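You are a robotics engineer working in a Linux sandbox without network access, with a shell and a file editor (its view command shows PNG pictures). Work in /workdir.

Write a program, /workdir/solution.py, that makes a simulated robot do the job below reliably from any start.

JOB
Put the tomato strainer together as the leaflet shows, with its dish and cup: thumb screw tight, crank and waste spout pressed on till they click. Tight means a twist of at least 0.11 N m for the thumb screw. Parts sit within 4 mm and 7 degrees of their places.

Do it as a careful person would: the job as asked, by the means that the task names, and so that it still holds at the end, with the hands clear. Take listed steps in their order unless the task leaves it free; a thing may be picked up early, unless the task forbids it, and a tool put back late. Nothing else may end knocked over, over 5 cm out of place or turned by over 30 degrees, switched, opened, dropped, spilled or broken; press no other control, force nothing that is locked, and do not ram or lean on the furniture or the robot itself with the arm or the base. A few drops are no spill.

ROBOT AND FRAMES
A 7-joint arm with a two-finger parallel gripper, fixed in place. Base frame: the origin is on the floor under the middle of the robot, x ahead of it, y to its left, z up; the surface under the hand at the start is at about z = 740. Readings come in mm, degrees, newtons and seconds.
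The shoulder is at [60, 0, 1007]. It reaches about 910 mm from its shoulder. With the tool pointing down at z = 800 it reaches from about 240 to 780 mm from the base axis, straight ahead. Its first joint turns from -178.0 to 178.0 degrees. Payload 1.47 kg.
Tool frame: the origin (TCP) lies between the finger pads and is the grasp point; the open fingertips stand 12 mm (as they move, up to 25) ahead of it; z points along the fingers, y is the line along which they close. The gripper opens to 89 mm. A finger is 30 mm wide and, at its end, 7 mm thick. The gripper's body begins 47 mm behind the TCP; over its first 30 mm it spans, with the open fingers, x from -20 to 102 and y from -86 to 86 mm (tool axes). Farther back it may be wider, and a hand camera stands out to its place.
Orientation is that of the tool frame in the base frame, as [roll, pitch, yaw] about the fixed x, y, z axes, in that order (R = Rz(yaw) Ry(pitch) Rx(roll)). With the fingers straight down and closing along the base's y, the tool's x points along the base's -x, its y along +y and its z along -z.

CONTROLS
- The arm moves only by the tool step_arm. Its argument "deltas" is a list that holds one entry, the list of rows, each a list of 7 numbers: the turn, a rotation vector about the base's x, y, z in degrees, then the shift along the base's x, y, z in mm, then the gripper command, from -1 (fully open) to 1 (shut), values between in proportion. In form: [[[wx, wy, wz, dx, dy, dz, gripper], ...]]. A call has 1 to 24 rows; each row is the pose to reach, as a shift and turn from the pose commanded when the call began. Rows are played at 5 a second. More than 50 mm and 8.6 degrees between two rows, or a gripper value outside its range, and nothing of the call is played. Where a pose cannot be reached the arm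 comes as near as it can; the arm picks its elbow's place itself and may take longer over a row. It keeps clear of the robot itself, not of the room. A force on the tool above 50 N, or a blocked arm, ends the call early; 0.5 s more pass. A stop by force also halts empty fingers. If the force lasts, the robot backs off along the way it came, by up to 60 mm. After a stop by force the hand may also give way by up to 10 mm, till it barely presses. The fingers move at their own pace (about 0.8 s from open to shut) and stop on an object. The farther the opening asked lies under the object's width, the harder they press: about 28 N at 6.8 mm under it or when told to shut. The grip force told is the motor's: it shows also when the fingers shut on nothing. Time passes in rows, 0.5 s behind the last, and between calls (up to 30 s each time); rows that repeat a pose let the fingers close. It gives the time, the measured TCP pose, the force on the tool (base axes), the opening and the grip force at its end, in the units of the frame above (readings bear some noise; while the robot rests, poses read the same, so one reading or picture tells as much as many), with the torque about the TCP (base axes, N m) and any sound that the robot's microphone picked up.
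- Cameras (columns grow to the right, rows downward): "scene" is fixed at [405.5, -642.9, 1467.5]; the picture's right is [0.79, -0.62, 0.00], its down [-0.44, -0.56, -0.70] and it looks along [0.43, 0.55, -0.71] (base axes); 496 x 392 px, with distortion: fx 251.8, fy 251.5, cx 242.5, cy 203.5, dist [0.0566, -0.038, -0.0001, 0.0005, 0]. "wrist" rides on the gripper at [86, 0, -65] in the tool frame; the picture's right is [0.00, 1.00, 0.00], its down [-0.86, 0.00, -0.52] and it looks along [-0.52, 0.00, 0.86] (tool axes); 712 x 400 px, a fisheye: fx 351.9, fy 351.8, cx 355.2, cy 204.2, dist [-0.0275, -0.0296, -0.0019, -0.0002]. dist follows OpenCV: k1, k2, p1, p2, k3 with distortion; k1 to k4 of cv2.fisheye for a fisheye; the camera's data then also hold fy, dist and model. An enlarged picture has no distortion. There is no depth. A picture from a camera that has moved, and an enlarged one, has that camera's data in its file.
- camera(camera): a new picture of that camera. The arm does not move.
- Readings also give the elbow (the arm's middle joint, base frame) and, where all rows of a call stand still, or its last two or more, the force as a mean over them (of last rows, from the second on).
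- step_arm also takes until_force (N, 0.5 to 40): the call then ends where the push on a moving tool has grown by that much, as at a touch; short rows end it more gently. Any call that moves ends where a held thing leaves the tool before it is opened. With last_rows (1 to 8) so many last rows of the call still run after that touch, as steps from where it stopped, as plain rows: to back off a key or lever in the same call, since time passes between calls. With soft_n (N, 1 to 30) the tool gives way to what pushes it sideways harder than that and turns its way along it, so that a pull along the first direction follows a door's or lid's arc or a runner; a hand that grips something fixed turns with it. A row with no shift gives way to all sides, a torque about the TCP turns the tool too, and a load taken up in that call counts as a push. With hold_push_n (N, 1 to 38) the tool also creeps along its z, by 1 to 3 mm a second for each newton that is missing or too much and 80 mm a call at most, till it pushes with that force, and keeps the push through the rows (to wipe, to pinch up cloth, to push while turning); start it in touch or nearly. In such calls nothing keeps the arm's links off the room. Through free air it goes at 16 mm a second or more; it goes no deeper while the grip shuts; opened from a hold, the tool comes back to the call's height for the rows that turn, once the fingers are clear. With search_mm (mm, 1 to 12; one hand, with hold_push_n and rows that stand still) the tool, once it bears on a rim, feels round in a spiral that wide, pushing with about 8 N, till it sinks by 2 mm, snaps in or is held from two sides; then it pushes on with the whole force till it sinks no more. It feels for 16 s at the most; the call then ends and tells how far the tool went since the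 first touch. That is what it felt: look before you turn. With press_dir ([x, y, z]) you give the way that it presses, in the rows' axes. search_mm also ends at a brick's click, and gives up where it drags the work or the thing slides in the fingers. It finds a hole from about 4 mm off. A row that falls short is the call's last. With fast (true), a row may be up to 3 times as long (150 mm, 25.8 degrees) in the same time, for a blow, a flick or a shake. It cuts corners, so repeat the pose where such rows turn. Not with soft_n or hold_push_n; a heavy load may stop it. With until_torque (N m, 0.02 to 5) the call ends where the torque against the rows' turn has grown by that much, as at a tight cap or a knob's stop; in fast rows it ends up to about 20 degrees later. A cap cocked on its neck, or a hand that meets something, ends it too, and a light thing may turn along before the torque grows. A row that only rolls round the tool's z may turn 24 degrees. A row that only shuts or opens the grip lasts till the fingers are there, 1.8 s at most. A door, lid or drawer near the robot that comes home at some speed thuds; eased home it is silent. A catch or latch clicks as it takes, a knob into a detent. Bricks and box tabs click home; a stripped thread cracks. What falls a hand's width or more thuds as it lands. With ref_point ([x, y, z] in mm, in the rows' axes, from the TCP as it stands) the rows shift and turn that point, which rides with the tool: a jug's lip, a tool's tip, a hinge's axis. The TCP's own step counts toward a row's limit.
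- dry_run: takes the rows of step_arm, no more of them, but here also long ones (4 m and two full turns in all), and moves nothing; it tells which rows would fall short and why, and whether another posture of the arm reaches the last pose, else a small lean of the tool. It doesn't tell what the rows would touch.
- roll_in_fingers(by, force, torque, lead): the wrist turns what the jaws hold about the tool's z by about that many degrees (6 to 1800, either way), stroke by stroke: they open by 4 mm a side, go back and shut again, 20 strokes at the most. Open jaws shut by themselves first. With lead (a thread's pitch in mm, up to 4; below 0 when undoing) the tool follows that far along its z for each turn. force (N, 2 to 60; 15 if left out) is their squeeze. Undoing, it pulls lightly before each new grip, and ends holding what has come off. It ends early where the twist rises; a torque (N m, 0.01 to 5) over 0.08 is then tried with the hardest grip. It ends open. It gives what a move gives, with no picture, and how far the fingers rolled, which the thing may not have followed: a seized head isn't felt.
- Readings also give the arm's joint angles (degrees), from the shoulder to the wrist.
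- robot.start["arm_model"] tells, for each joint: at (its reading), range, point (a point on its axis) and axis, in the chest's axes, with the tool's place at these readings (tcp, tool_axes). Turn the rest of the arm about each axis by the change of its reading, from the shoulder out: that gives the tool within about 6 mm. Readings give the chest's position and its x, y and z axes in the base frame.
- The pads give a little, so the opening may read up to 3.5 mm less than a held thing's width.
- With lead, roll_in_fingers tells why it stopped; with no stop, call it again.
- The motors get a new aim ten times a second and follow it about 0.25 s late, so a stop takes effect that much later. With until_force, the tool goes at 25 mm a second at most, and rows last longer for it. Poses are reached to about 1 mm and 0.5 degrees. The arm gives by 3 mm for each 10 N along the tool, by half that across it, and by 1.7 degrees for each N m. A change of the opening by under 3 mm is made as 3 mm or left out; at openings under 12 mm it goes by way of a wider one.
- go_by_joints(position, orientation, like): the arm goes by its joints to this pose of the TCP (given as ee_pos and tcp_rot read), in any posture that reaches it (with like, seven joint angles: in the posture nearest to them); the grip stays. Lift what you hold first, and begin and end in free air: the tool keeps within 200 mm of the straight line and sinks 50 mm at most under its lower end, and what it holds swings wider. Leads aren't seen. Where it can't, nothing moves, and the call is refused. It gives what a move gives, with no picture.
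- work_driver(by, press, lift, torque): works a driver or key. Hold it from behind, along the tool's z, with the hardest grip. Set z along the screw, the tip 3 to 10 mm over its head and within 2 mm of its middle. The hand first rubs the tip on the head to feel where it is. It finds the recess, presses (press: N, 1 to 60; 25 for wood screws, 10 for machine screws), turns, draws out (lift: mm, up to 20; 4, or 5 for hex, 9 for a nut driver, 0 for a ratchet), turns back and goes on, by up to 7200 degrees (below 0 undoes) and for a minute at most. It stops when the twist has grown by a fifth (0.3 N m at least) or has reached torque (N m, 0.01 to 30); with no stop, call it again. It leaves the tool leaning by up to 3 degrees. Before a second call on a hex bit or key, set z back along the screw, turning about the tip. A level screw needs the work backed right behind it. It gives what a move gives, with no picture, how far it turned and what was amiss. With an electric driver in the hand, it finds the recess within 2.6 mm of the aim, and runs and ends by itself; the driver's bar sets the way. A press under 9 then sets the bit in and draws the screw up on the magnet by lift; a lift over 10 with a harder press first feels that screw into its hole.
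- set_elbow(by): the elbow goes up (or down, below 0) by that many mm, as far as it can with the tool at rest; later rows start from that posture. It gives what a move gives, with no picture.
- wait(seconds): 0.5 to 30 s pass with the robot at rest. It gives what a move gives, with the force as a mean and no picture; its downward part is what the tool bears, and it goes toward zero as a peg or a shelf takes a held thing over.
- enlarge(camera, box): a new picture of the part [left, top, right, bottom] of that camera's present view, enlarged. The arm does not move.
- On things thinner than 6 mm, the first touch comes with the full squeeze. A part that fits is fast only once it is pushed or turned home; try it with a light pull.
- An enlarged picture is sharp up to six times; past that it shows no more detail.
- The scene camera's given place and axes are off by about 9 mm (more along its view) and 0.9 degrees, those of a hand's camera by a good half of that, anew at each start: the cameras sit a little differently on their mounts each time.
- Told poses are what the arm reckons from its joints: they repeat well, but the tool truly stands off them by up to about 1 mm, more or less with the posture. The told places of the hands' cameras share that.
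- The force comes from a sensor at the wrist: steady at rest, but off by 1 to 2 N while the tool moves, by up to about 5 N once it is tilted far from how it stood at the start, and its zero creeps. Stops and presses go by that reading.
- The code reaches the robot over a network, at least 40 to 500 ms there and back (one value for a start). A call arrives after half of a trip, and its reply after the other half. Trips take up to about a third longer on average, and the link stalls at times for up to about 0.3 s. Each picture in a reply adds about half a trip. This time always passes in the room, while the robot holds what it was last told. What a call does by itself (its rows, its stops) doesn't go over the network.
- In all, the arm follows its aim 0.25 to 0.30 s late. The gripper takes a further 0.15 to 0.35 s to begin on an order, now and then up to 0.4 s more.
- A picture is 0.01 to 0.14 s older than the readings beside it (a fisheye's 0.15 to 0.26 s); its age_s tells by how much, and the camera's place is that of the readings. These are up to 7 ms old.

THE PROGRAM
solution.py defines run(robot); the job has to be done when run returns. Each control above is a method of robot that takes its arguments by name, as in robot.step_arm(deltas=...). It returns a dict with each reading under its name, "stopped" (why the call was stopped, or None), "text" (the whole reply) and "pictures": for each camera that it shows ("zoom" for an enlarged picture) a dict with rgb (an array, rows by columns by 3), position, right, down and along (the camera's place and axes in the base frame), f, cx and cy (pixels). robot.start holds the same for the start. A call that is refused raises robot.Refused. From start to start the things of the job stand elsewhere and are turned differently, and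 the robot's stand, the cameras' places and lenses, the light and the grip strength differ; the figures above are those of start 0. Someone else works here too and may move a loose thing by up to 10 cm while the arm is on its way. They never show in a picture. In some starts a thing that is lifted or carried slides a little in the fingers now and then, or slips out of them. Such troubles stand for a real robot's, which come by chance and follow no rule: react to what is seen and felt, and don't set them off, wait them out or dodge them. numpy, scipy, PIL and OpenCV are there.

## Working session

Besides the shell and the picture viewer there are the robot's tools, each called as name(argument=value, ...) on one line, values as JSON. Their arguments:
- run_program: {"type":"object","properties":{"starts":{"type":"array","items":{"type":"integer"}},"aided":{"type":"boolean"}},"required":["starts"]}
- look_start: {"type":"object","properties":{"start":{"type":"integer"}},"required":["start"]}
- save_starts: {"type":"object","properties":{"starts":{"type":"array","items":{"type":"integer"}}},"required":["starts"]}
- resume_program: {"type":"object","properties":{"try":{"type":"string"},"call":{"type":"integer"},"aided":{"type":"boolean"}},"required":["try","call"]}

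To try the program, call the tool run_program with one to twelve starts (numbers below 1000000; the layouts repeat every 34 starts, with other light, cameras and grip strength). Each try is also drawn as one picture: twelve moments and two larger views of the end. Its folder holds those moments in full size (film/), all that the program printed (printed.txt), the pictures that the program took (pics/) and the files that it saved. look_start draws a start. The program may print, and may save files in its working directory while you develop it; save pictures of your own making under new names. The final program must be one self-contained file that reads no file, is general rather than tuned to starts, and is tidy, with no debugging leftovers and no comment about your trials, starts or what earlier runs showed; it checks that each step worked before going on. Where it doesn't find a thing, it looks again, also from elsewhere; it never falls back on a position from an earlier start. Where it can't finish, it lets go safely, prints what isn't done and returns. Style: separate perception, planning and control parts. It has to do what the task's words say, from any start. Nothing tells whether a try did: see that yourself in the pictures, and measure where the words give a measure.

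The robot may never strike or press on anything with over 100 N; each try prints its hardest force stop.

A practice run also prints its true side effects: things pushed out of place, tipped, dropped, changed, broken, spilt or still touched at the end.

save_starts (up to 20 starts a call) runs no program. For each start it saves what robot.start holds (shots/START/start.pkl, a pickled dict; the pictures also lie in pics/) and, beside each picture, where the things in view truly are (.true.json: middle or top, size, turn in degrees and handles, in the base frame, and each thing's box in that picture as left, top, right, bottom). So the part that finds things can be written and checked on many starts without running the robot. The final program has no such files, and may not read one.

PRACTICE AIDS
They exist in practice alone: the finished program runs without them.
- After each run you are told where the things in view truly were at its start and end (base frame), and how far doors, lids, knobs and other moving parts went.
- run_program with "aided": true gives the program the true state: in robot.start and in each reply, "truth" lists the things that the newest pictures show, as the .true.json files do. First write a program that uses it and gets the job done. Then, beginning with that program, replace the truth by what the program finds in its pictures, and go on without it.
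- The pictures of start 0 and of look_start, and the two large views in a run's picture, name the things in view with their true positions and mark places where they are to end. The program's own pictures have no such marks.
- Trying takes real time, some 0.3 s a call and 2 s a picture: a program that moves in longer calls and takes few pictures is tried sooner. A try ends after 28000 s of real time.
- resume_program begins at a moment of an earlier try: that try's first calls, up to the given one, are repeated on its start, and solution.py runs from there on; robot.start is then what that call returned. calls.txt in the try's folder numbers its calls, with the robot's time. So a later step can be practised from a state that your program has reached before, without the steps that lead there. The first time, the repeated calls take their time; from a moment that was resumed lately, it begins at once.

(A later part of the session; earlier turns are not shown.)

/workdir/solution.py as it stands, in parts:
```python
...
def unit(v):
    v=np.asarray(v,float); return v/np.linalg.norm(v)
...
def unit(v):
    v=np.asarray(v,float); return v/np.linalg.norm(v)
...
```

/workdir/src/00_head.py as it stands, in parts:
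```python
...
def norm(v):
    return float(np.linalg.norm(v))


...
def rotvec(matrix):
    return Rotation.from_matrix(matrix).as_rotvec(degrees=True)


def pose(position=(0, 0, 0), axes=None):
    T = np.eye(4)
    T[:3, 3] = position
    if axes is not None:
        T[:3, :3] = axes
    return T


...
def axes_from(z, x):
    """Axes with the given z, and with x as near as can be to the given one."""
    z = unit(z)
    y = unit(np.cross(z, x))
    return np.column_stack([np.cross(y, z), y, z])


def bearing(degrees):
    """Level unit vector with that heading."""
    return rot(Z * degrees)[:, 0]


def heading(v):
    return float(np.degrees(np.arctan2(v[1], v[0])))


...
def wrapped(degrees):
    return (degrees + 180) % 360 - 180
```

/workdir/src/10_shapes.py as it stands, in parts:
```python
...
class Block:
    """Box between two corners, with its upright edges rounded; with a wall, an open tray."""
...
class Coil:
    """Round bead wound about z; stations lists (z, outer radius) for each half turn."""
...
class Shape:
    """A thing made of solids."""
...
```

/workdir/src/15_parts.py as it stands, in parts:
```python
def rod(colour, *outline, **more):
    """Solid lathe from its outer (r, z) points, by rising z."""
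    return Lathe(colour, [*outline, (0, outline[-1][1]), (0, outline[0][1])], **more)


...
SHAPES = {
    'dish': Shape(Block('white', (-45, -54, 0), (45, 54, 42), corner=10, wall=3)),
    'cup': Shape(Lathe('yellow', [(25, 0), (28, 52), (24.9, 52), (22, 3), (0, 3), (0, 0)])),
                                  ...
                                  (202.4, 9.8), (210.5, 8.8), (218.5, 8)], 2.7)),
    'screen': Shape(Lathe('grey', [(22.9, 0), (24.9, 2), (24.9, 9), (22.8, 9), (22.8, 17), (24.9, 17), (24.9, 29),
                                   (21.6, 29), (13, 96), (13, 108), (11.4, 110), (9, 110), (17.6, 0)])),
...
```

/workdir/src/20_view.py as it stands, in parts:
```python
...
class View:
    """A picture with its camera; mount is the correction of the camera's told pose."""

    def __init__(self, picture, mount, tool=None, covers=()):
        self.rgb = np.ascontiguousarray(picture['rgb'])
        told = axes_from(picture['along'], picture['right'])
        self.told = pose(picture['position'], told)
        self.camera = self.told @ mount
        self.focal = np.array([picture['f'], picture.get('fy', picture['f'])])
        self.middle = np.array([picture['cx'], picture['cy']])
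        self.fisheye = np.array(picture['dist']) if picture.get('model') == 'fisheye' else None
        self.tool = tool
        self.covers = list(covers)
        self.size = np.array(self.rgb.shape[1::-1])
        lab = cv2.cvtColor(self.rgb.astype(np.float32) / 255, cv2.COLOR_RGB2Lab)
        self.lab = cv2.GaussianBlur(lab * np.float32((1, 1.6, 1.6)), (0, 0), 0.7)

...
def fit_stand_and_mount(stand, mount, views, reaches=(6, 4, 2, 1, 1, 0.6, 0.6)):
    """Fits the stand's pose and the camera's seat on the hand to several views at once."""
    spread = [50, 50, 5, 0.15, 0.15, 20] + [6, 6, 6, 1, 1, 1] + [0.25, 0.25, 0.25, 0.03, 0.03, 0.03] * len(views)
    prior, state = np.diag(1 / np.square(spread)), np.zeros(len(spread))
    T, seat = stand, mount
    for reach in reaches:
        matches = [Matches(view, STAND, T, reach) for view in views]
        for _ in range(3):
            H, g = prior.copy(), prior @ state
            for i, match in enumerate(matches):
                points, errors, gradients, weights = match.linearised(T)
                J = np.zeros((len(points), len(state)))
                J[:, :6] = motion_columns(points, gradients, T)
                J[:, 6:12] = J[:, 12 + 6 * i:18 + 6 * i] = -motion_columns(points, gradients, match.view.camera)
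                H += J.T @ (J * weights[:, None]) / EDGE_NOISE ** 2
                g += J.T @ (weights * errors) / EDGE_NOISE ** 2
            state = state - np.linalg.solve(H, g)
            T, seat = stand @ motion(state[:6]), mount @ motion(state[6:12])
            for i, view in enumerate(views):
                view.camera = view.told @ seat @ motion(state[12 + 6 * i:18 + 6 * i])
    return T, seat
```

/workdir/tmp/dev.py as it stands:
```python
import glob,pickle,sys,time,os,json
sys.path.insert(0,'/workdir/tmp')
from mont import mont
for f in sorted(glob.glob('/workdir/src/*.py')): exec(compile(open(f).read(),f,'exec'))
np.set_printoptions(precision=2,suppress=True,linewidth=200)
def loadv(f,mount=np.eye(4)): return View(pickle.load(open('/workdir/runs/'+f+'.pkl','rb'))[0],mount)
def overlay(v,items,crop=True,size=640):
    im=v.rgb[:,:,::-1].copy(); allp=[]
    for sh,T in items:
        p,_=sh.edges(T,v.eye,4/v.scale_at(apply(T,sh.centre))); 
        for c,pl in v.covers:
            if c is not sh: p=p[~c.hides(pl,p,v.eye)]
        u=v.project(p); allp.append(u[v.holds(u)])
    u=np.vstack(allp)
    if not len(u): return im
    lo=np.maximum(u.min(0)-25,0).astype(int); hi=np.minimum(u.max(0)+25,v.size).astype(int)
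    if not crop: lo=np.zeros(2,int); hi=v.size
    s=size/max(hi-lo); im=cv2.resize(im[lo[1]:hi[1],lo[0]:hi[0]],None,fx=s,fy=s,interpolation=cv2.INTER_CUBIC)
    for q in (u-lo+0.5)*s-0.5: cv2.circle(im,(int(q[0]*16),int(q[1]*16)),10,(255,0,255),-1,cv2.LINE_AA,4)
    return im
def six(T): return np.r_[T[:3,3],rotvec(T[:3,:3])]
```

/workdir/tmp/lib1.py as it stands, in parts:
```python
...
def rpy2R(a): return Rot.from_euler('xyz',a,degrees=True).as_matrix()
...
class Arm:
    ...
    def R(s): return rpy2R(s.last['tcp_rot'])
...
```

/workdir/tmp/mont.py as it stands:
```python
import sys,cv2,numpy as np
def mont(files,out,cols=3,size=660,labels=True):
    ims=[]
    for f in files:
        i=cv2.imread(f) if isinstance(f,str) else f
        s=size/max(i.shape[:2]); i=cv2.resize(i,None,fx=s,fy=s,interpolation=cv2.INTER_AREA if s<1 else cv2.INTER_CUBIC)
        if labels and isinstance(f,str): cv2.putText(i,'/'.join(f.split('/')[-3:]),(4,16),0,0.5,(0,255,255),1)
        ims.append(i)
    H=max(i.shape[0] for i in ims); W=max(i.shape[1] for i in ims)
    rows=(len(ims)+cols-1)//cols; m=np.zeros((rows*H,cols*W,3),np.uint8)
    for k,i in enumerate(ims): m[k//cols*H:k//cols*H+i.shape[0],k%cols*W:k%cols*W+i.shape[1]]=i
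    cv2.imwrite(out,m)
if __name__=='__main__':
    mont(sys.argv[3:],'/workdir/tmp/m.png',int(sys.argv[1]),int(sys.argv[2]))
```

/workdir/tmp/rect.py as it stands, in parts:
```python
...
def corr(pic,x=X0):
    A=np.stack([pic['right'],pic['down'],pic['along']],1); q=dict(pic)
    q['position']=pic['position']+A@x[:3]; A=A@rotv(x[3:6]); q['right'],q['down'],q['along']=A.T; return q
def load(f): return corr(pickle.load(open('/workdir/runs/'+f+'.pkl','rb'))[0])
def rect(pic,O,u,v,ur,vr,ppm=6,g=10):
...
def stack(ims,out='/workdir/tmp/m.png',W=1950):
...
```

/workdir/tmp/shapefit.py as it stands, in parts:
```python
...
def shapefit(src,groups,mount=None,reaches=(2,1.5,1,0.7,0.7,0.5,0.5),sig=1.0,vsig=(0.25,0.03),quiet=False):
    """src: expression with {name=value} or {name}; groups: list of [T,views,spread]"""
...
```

View /workdir/tmp/m.png

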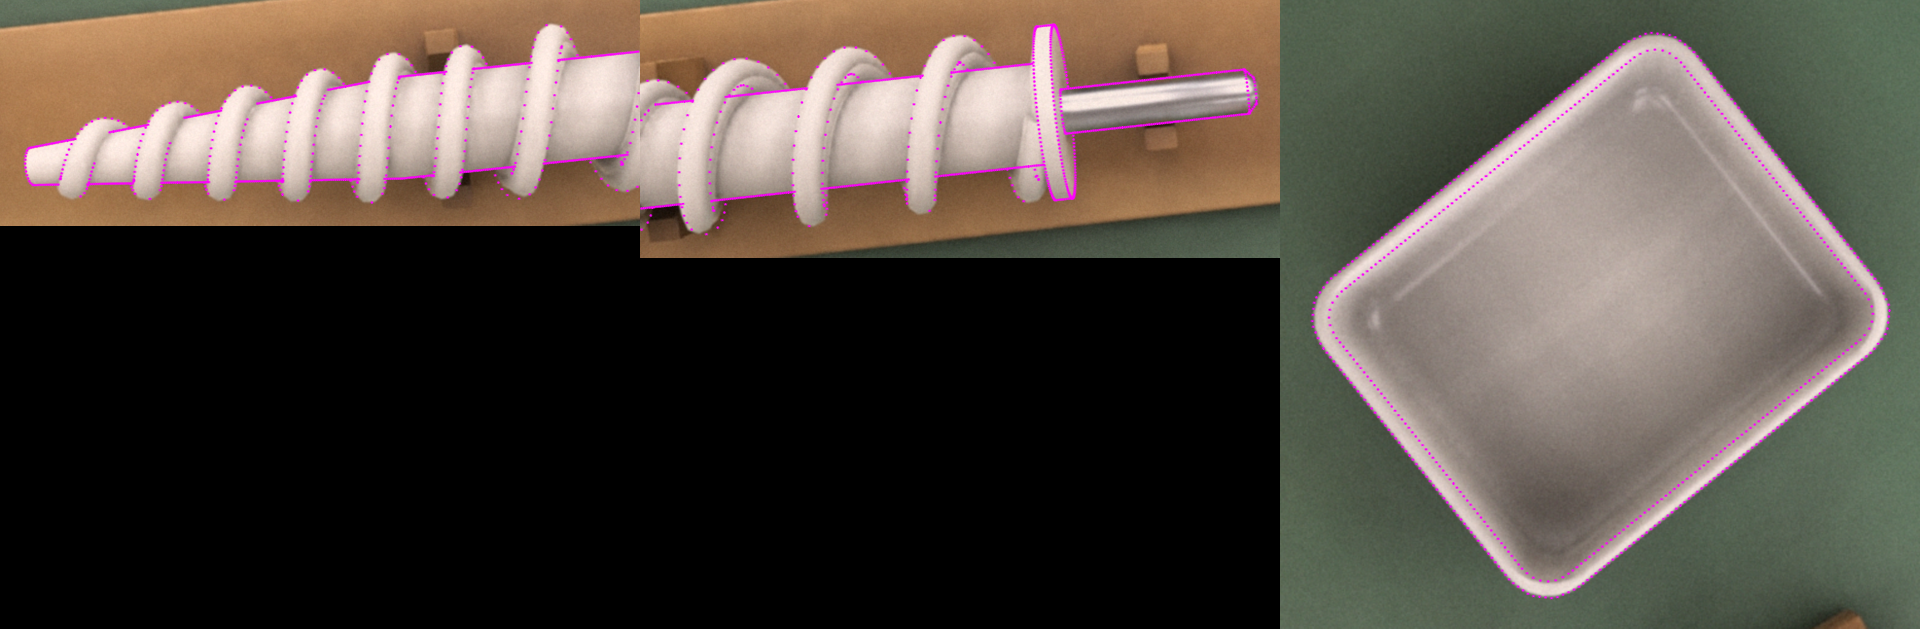

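run_program(starts=[0])

```text
start 0: the program crashed; ended at 46 s after 30 calls; force stops 0; side effects: none; picture: runs/008_start0/film.png
truly, at the start (base frame, mm): pulp dish middle [632.0, -317.0, 761.0], turned -166.0 degrees; skins cup middle [684.0, -179.0, 766.0], turned 142.0 degrees; strainer auger middle [466.0, 24.0, 787.0], turned -84.0 degrees; strainer screen middle [488.0, -188.0, 786.0], turned -84.0 degrees; shaft bushing middle [451.0, 181.0, 786.0], turned -84.0 degrees; strainer hopper middle [690.0, 402.0, 784.0], turned 4.0 degrees; strainer plunger middle [647.0, 278.0, 804.0], turned 173.0 degrees; thumb screw middle [529.0, 583.0, 752.0], turned -28.0 degrees; strainer crank middle [482.0, 343.0, 751.0], turned -173.0 degrees; waste spout middle [500.0, -313.0, 786.0], turned -111.0 degrees; drying rest middle [476.0, -72.0, 763.0], turned -84.0 degrees
truly, at the end (base frame, mm): pulp dish middle [632.0, -317.0, 761.0], turned -166.0 degrees; skins cup middle [684.0, -179.0, 766.0], turned 142.0 degrees; strainer auger middle [466.0, 24.0, 787.0], turned -84.0 degrees; strainer screen middle [488.0, -188.0, 786.0], turned -84.0 degrees; shaft bushing middle [451.0, 181.0, 786.0], turned -84.0 degrees; strainer hopper middle [690.0, 402.0, 784.0], turned 4.0 degrees; strainer plunger middle [647.0, 278.0, 804.0], turned 173.0 degrees; thumb screw middle [529.0, 583.0, 752.0], turned -28.0 degrees; strainer crank middle [482.0, 343.0, 751.0], turned -173.0 degrees; waste spout middle [500.0, -313.0, 786.0], turned -111.0 degrees; peg block middle [500.0, 472.0, 752.0], turned -90.0 degrees
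0 -1 88.8 0.0
0 1 0.0 22.5
1 -1 88.8 0.1
1 0 44.8 0.0
1 1 0.0 20.1
1 0.0 19.9
0.8 10.0 0.0
0.5 22.0 0.0
0.25 32.8 0.1
0 44.8 0.1
-0.5 66.8 0.0
-1 88.8 0.0
0.47 times; it has an f, cx and cy of its own {'position': array([ 534.9,  301. , 1064.2]), 'right': array([-3.6e-03, -1.0e+00, -2.0e-04]), 'down': array([-0.8554,  0.0029,  0.5179]), 'along': array([-0.5179,  0.0021, -0.8555]), 'f': 166.0, 'cx': 355.9, 'cy': 355.9, 'age_s': 0.214, 'rgb': (712, 712, 3)}
Traceback (most recent call last):
  File "solution.py", line 147, in run
    r=robot.enlarge(camera='wrist',box=[200,200,500,500]); print(r['text'],{k:(v if k!='rgb' else v.shape) for k,v in r['pictures']['zoom'].items()})
Refused: 500 is not a number from 0 to 400
```

```bash
cd /workdir/runs/008_start0; python3 ../../tmp/mont.py 4 480 grip0_-1.png grip0_1.png grip1_-1.png grip1_1.png fing0.png fing22.png fing45.png $(ls pics/*zoom.png | tail -1)
```

```text
(no output)
```

View /workdir/tmp/m.png

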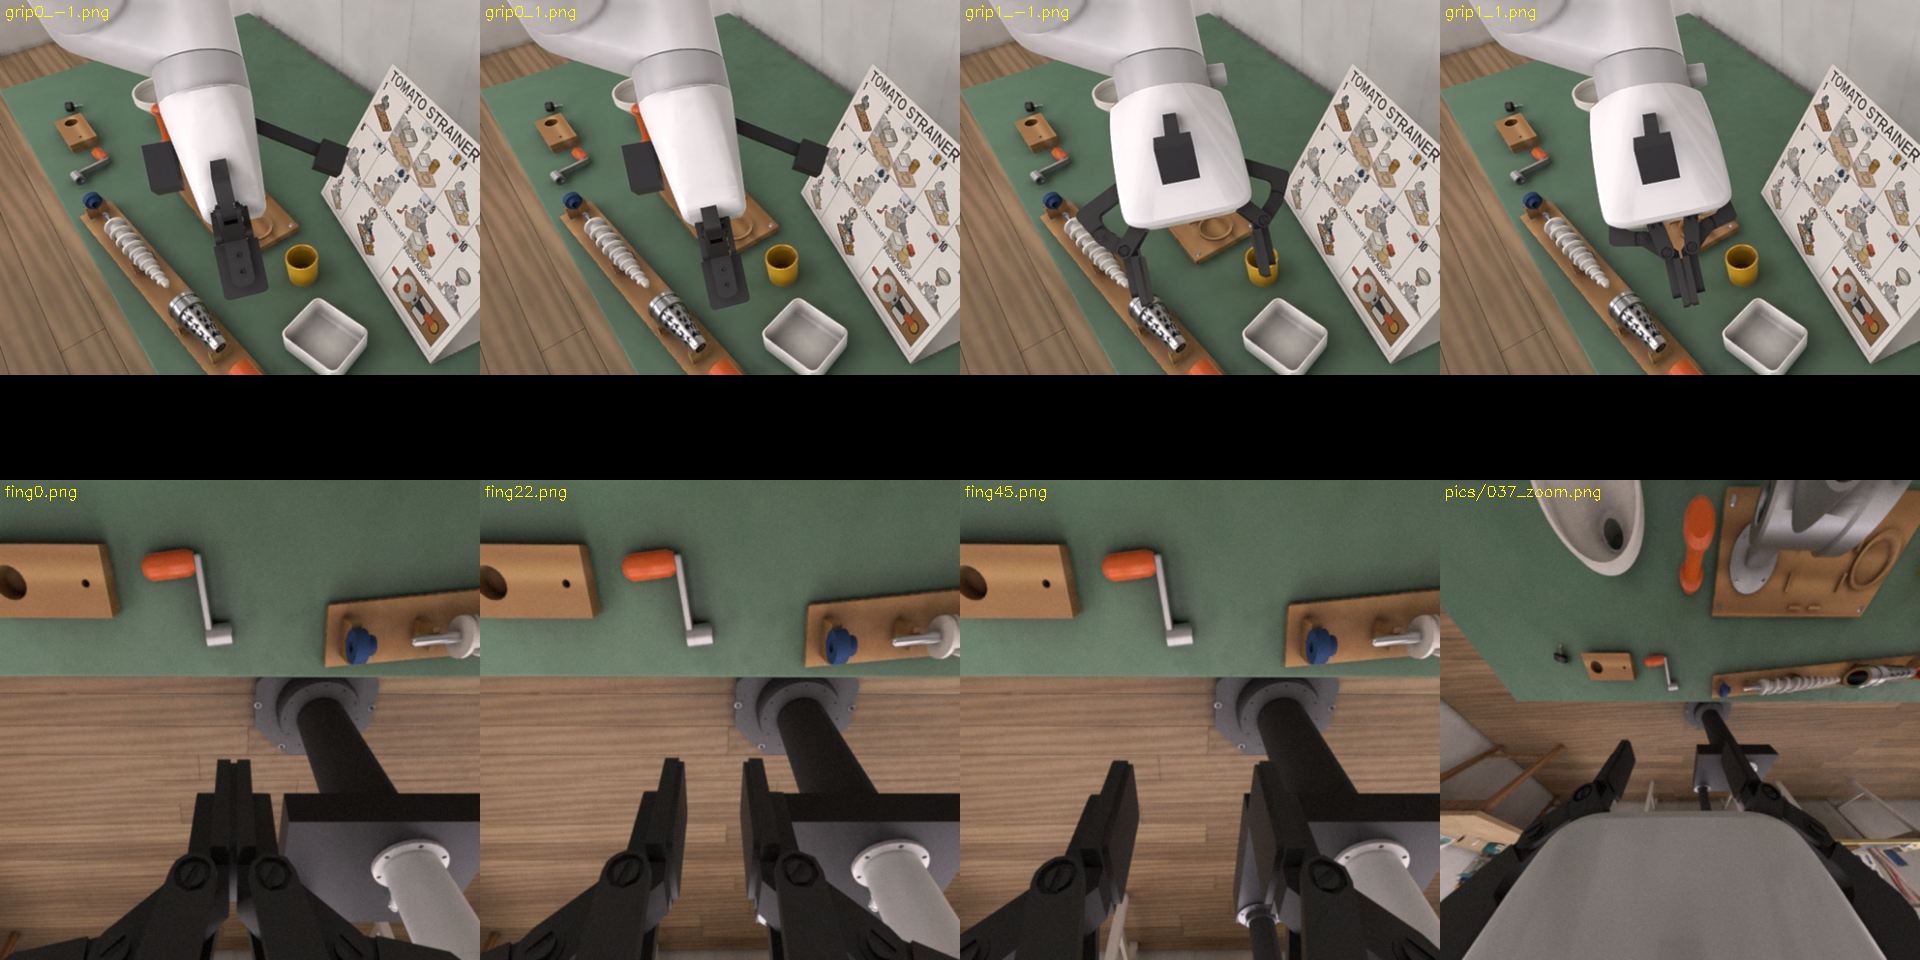

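```bash
cd /workdir/tmp; cat > a.py <<'E'
from rect import *
import pickle
S,M=pickle.load(open('cal1.pkl','rb'))
X1=np.r_[M[:3,3],Rot.from_matrix(M[:3,:3]).as_rotvec(degrees=True)]
o=[]
for f,k in(('grip0_1',0),('grip1_-1',1),('grip1_1',1)):
    pic,p,r=pickle.load(open(f'../runs/008_start0/{f}.pkl','rb')); R=rpy2R(r)
    o.append(rect(pic,p,R[:,k],-R[:,2],(-105,110),(-40,220),3,20))
for f in('fing0','fing22','fing45','fing67','fing89'):
    pic,p,r,g=pickle.load(open(f'../runs/008_start0/{f}.pkl','rb')); R=rpy2R(r); pic=corr(pic,X1)
    if f=='fing0': print('cam in tool',R.T@(pic['position']-p),R.T@pic['along'])
    pic['rgb']=(255*(pic['rgb']/255.)**0.5).astype(np.uint8)
    o.append(rect(pic,p+R[:,0]*15,R[:,1],R[:,2],(int(g/2)-12,int(g/2)+35),(-30,35),7,5))
stack(o)
E
python3 a.py
```

```text
cam in tool [ 82.99  -0.88 -67.34] [-0.52  0.01  0.85]
```

View /workdir/tmp/m.png

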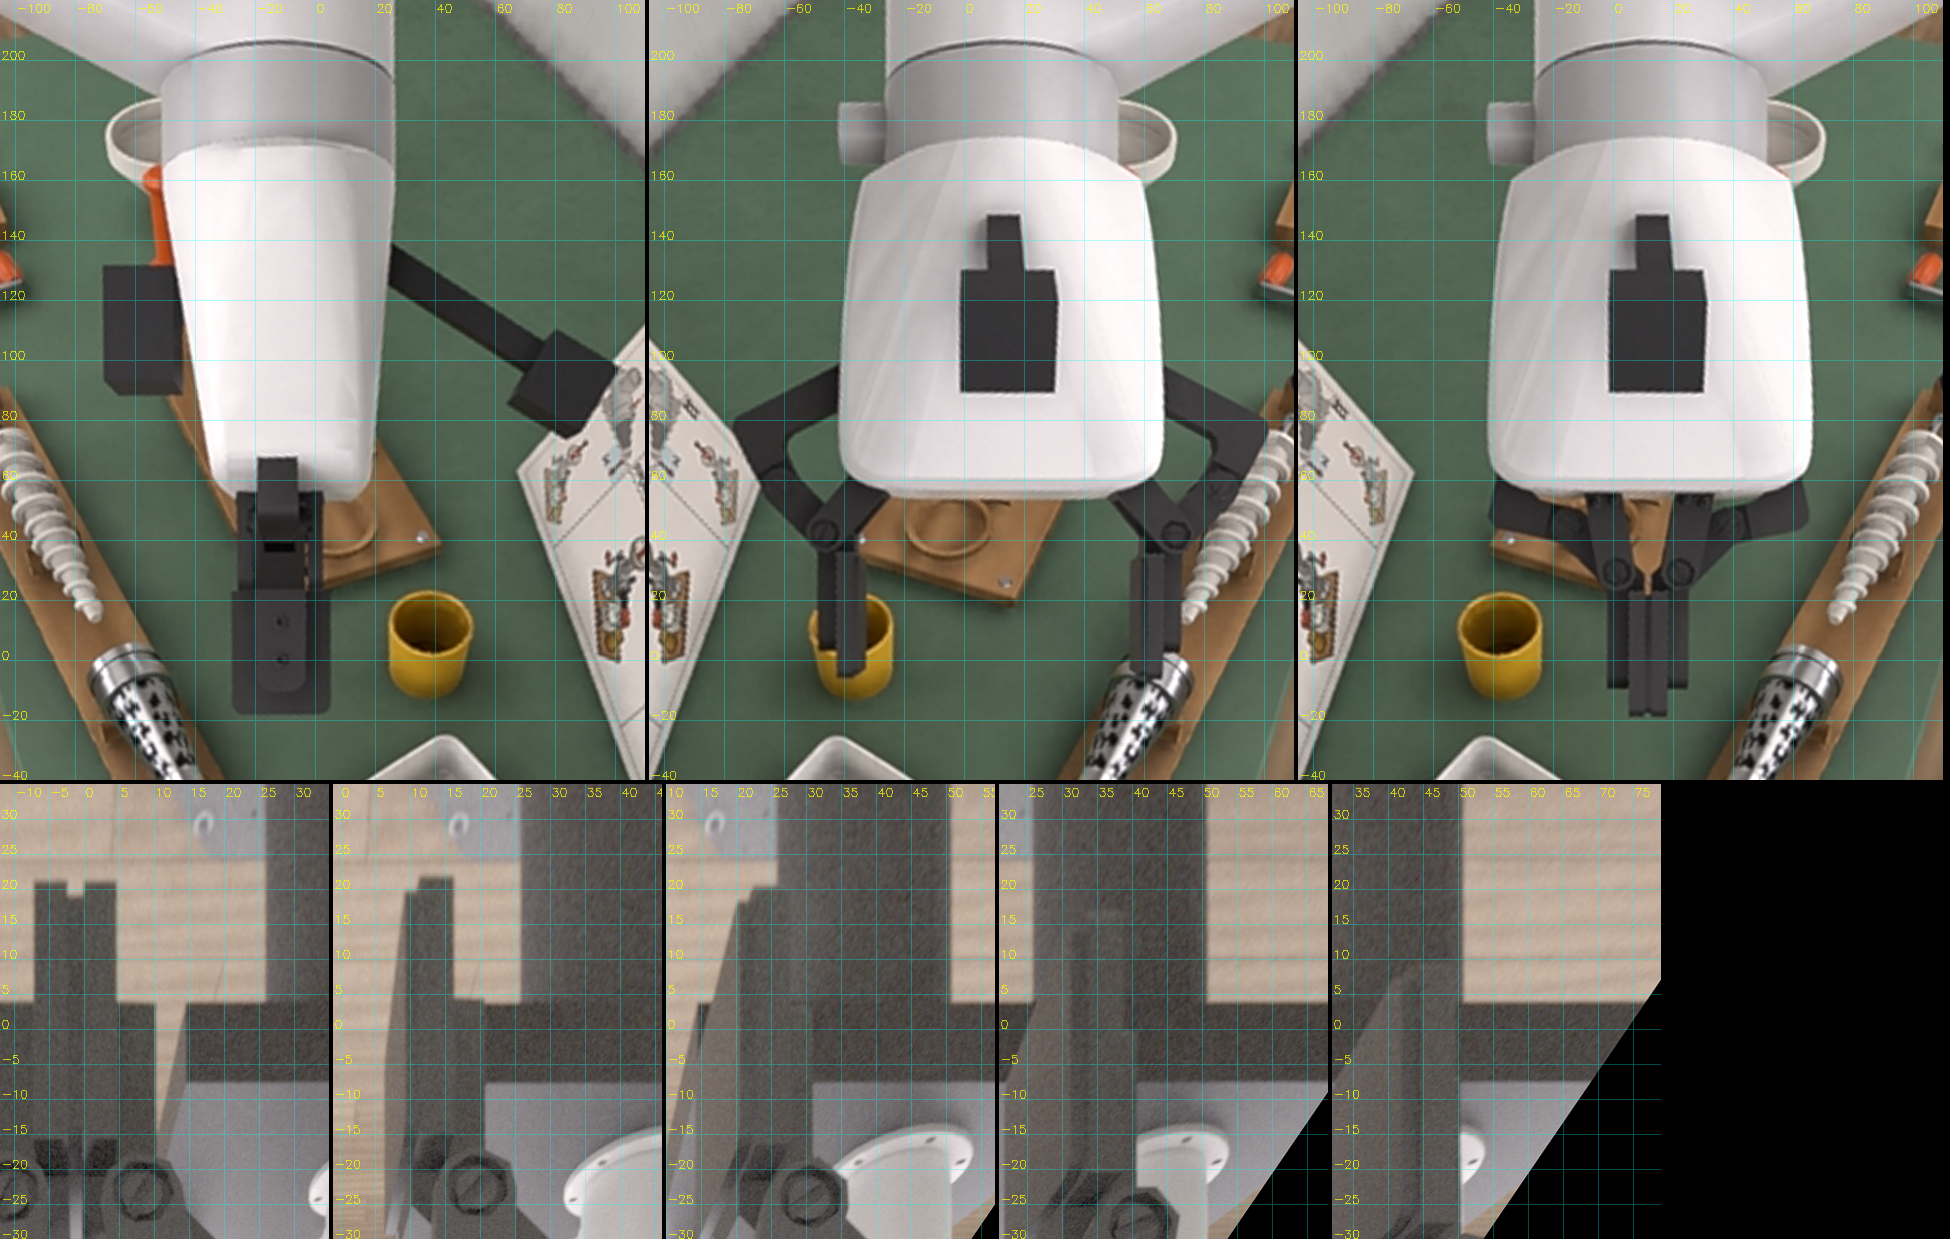

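```bash
cd /workdir/tmp; cat > a.py <<'E'
from dev import *
A=[];b=[];rows=[]
for f in sorted(glob.glob('../runs/00[5678]_start0/*.pkl')):
    if 'grip' in f: continue
    d=pickle.load(open(f,'rb')); pic,p,r=d[:3]; R=Rotation.from_euler('xyz',r,degrees=True).as_matrix()
    A.append(np.hstack([R,np.eye(3)])); b.append(pic['position']-p); rows.append((f,R,p,pic))
x=np.linalg.lstsq(np.vstack(A),np.concatenate(b),rcond=None)[0]; print(x)
for a,bb,(f,R,p,pic) in list(zip(A,b,rows))[::3]: print(f[8:],p,bb-a@x,rotvec(R.T@axes_from(pic['along'],pic['right'])@axes_from([-.5166,0,.8562],Y).T))
E
python3 a.py
```

```text
[ 86.31  -0.03 -64.64  -1.64   1.06  -0.29]
005_start0/auger_top1.pkl [491.1, 6.6, 957.6] [ 0.03  0.18 -0.11] [-0.06  0.03 -0.01]
005_start0/board_top.pkl [562.2, -263.3, 915.2] [0.1  0.16 0.14] [-0.02 -0.05  0.01]
005_start0/crank_top.pkl [495.6, 351.3, 928.7] [-0.44 -0.09  0.05] [-0.08 -0.06 -0.02]
005_start0/hopper_top.pkl [600.9, 168.6, 925.2] [-0.46  0.07  0.18] [-0.02 -0.06 -0.01]
005_start0/screw_top.pkl [495.5, 351.1, 928.5] [-0.33  0.02  0.15] [ 0.01 -0.05 -0.03]
006_start0/board_all.pkl [600.3, 50.9, 1060.1] [ 0.18 -0.51  0.  ] [-0.03 -0.06  0.05]
006_start0/crank_top.pkl [449.5, 320.4, 911.3] [-0.01  0.05  0.08] [-0.05 -0.03  0.05]
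006_start0/hopper_top.pkl [656.0, 383.1, 1020.1] [ 0.09 -0.26 -0.05] [ 0.05 -0.06  0.1 ]
007_start0/cal1.pkl [592.8, 84.6, 1024.2] [ 0.02 -0.27 -0.14] [-0.01  0.    0.05]
007_start0/cal4.pkl [586.3, -44.5, 1012.4] [ 0.18 -0.13  0.11] [-0.07 -0.07  0.03]
007_start0/cal7.pkl [657.6, -70.6, 1012.1] [ 0.05 -0.14  0.06] [ 0.02 -0.11 -0.  ]
007_start0/cup_side.pkl [502.8, -219.4, 850.5] [-0.07  0.22  0.07] [-0.04 -0.07 -0.03]
007_start0/mouth.pkl [655.8, -63.0, 931.7] [ 0.21 -0.12  0.29] [-0.01 -0.05  0.02]
007_start0/screen_end.pkl [504.3, -347.3, 910.7] [-0.05  0.25 -0.05] [ 0.06 -0.04  0.05]
007_start0/side2.pkl [448.6, 99.8, 926.4] [ 0.01 -0.07 -0.04] [-0.04 -0.06  0.09]
008_start0/fing10.pkl [450.1, 299.8, 1000.0] [ 0.13  0.42 -0.14] [ 0.01 -0.08  0.01]
008_start0/fing45.pkl [450.1, 299.8, 1000.0] [ 0.13  0.42 -0.14] [ 0.01 -0.08  0.01]
```

```bash
cd /workdir
python3 - <<'E'
s=open('src/15_parts.py').read()
s=s.replace("corner=10, wall=3","corner=10.5, wall=3.8").replace("(-45, -54, 0), (45, 54, 42)","(-44.9, -53.9, 0), (44.9, 53.9, 42)")
a=s.index("    'auger'"); b=s.index("    'screen'")
s=s[:a]+'''    'auger': Shape(rod('grey', (3, 0), (4.9, 2), (4.9, 42)),
                   rod('white', (19, 42), (19, 45.6), (11, 45.6), (11, 147), (4.1, 226.8), smooth=(2, 3)),
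                   Coil('white', [(50.9, 19), (62.8, 19), (74.7, 19), (86.6, 19), (98.5, 19), (110.5, 19),
                                  (121.9, 18.1), (130, 16.4), (138, 16.4), (146, 16.4), (154.1, 15.5),
                                  (162.1, 14.6), (170.2, 13.6), (178.2, 12.7), (186.3, 11.7), (194.3, 10.8),
                                  (202.3, 9.8), (210.3, 8.9), (218.4, 8)], 2.95)),
'''+s[b:]
open('src/15_parts.py','w').write(s)
s=open('src/20_view.py').read()
s=s.replace('''    """A picture with its camera; mount is the correction of the camera's told pose."""

    def __init__(self, picture, mount, tool=None, covers=()):
        self.rgb = np.ascontiguousarray(picture['rgb'])
        told = axes_from(picture['along'], picture['right'])
        self.told = pose(picture['position'], told)
        self.camera = self.told @ mount
''','''    """A picture of the hand's camera.  mount: the camera in the tool frame; covers: what may hide things."""

    def __init__(self, picture, tool, mount, covers=()):
        self.rgb = np.ascontiguousarray(picture['rgb'])
        self.camera = tool @ mount
''').replace("view.told @ seat","view.tool @ seat")
open('src/20_view.py','w').write(s)
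E
cat > src/17_arm.py <<'E'
# =============================================================================
# Models: the arm and its hand
# =============================================================================

SHOULDER = np.array([60.0, 0.0, 1007.0])
UPPER_ARM = np.array([52.5, 0.0, 293.0])
FOREARM = np.array([-77.5, 0.0, 342.5])
WRIST_TO_TCP = np.array([-76.0, 0.0, 247.0])
JOINT_RANGE = np.array([[-175, 175], [-116, 118], [-175, 175], [-3, 181], [-175, 175], [-95, 178], [-175, 175]])
FULL_OPENING = 88.8


def about(axis, radians):
    """A stack of rotations about one axis."""
    return Rotation.from_rotvec(np.multiply.outer(np.atleast_1d(radians), axis)).as_matrix()


def elbow_and_wrist(joints):
    q = np.radians(np.atleast_2d(joints)).T
    upper = about(Z, q[0]) @ about(Y, q[1]) @ about(Z, q[2])
    elbow = SHOULDER + upper @ UPPER_ARM
    return elbow, elbow + upper @ about(Y, q[3]) @ FOREARM


def postures(tool, margin=4.0):
    """All joint angles that reach a tool pose, one for each step of the last joint."""
    q7 = np.radians(np.arange(-172.0, 173.0, 4.0))
    hand = tool[:3, :3] @ about(Z, -q7 - np.pi)
    span = tool[:3, 3] - hand @ WRIST_TO_TCP - SHOULDER
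    a, b = norm(UPPER_ARM), norm(FOREARM)
    cosine = ((span ** 2).sum(1) - a * a - b * b) / (2 * a * b)
    q4 = np.arccos(np.clip(cosine, -1, 1)) + np.arctan2(*UPPER_ARM[::2]) - np.arctan2(*FOREARM[::2])
    in_forearm = about(Y, -q4) @ UPPER_ARM + FOREARM
    in_hand = np.einsum('nji,nj->ni', hand, span)
    ratio = in_forearm[:, 2] / np.hypot(in_hand[:, 0], in_hand[:, 2])
    solvable = (np.abs(cosine) < 0.985) & (np.abs(ratio) < 1)
    found = []
    for side in (1, -1):
        q6 = side * np.arccos(np.clip(ratio, -1, 1)) - np.arctan2(in_hand[:, 0], in_hand[:, 2])
        between = np.einsum('nij,nj->ni', about(Y, q6), in_hand)
        q5 = np.arctan2(in_forearm[:, 1], in_forearm[:, 0]) - np.arctan2(between[:, 1], between[:, 0])
        upper = hand @ about(Y, -q6) @ about(Z, -q5) @ about(Y, -q4)
        for lean in (1, -1):
            q1 = np.arctan2(lean * upper[:, 1, 2], lean * upper[:, 0, 2])
            q2 = lean * np.arccos(np.clip(upper[:, 2, 2], -1, 1))
            q3 = np.arctan2(lean * upper[:, 2, 1], -lean * upper[:, 2, 0])
            found.append(np.column_stack([q1, q2, q3, q4, q5, q6, q7])[solvable])
    q = np.degrees(np.vstack(found))
    q[:, [0, 2, 4]] = wrapped(q[:, [0, 2, 4]])
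    q[:, 5] = wrapped(q[:, 5] - 40) + 40
    return q[np.all((q > JOINT_RANGE[:, 0] + margin) & (q < JOINT_RANGE[:, 1] - margin), axis=1)]


def awkwardness(joints):
    """Small for a posture with the elbow up and the joints away from their ends."""
    joints = np.atleast_2d(joints)
    elbow, wrist = elbow_and_wrist(joints)
    side = unit(np.cross(Z, wrist - SHOULDER))
    up = unit(np.cross(wrist - SHOULDER, side))
    swivel = np.degrees(np.arctan2(((elbow - SHOULDER) * side).sum(1), ((elbow - SHOULDER) * up).sum(1)))
    room = np.minimum(joints - JOINT_RANGE[:, 0], JOINT_RANGE[:, 1] - joints)
    return (np.abs(swivel) + np.maximum(25 - room, 0).sum(1) + 0.05 * np.abs(joints[:, 4])
            + 0.5 * np.maximum(np.abs(joints[:, 2]) - 60, 0))


def best_posture(tool):
    """The handiest joint angles for a tool pose, or None where it is out of reach."""
    found = postures(tool)
    if len(found) == 0:
        return None
    cost = awkwardness(found)
    return found[cost.argmin()] if cost.min() < 75 else None


def fingertip(opening):
    """How far the fingertips stand ahead of the TCP."""
    return float(np.sqrt(53.0 ** 2 - (opening / 2 - 10.5) ** 2)) - 28.5


def hand_shape(opening):
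    tip, gap = fingertip(opening), opening / 2
    solids = [Block('white', (-27, -54, -165), (27, 54, -47), corner=15)]
    for side in (pose(), pose(axes=rot(Z * 180))):
        solids += [Block('black', (-16, gap - 0.2, tip - 41), (16, gap + 6.3, tip), side),
                   Block('black', (-8, gap + 6, tip - 41), (8, gap + 13, tip - 9), side),
                   Block('black', (-14, gap, tip - 56), (14, gap + 20, tip - 38), side),
                   Block('black', (-14, gap, tip - 85), (14, gap + 46, tip - 53), side)]
    return Shape(*solids)


def tool_axes(facing, lean=0.0, towards=None):
    """Fingers down with the camera's side facing that heading, then swung up towards a heading."""
    towards = facing if towards is None else towards
    return rot(bearing(towards - 90) * lean) @ axes_from(-Z, bearing(facing))


E
cat > build.sh <<'E'
#!/bin/bash
# usage: build.sh [extra files appended]
cd /workdir; cat src/*.py "$@" > solution.py; python3 -m py_compile solution.py
E
chmod +x build.sh
cat > tmp/x1.py <<'E'
import pickle
def tool_of(r): return pose(r['ee_pos'],Rotation.from_euler('xyz',r['tcp_rot'],degrees=True).as_matrix())
MOUNT0=pose((86.3,0,-64.6),axes_from((-.5166,0,.8562),Y))
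def run(robot):
    st={'r':robot.start}
    def joints(T):
        q=best_posture(T); st['r']=robot.go_by_joints(position=T[:3,3].tolist(),orientation=Rotation.from_matrix(T[:3,:3]).as_euler('xyz',degrees=True).tolist(),like=q.tolist())
    def go(T,hold=0):
        C=tool_of(st['r']); w=rotvec(T[:3,:3]@C[:3,:3].T); d=T[:3,3]-C[:3,3]; n=int(max(norm(w)/8,norm(d)/45))+1
        rows=[[*(w*min(i+1,n)/n),*(d*min(i+1,n)/n),-1] for i in range(n+hold)]
        st['r']=robot.step_arm(deltas=[rows])
    out=[]
    for i,(x,y,h,lean) in enumerate([(580,-250,-10,31),(600,100,0,31),(570,450,10,31),(600,-150,0,55)]):
        R=tool_axes(h,lean); T=pose(np.array([x,y,1200])-R@MOUNT0[:3,3],R)
        if i==0: joints(T)
        else: go(T)
        if i<2 and robot.start['ee_pos'][0]==391.6:
            print(T[:3,3],st['r']['ee_pos'],st['r']['tcp_rot'])
            for k in range(4): r=robot.wait(seconds=0.5); print(r['clock'],r['ee_pos'],r['tcp_rot'])
        st['r']=robot.wait(seconds=0.5)
        r=robot.camera(camera='wrist')
        if i==0: print(r.keys(),st['r']['joint angles'])
        out.append((r['pictures']['wrist'],tool_of(st['r']),r['truth']))
    pickle.dump(out,open('survey.pkl','wb'))
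E
./build.sh tmp/x1.py
```

```text
(no output)
```

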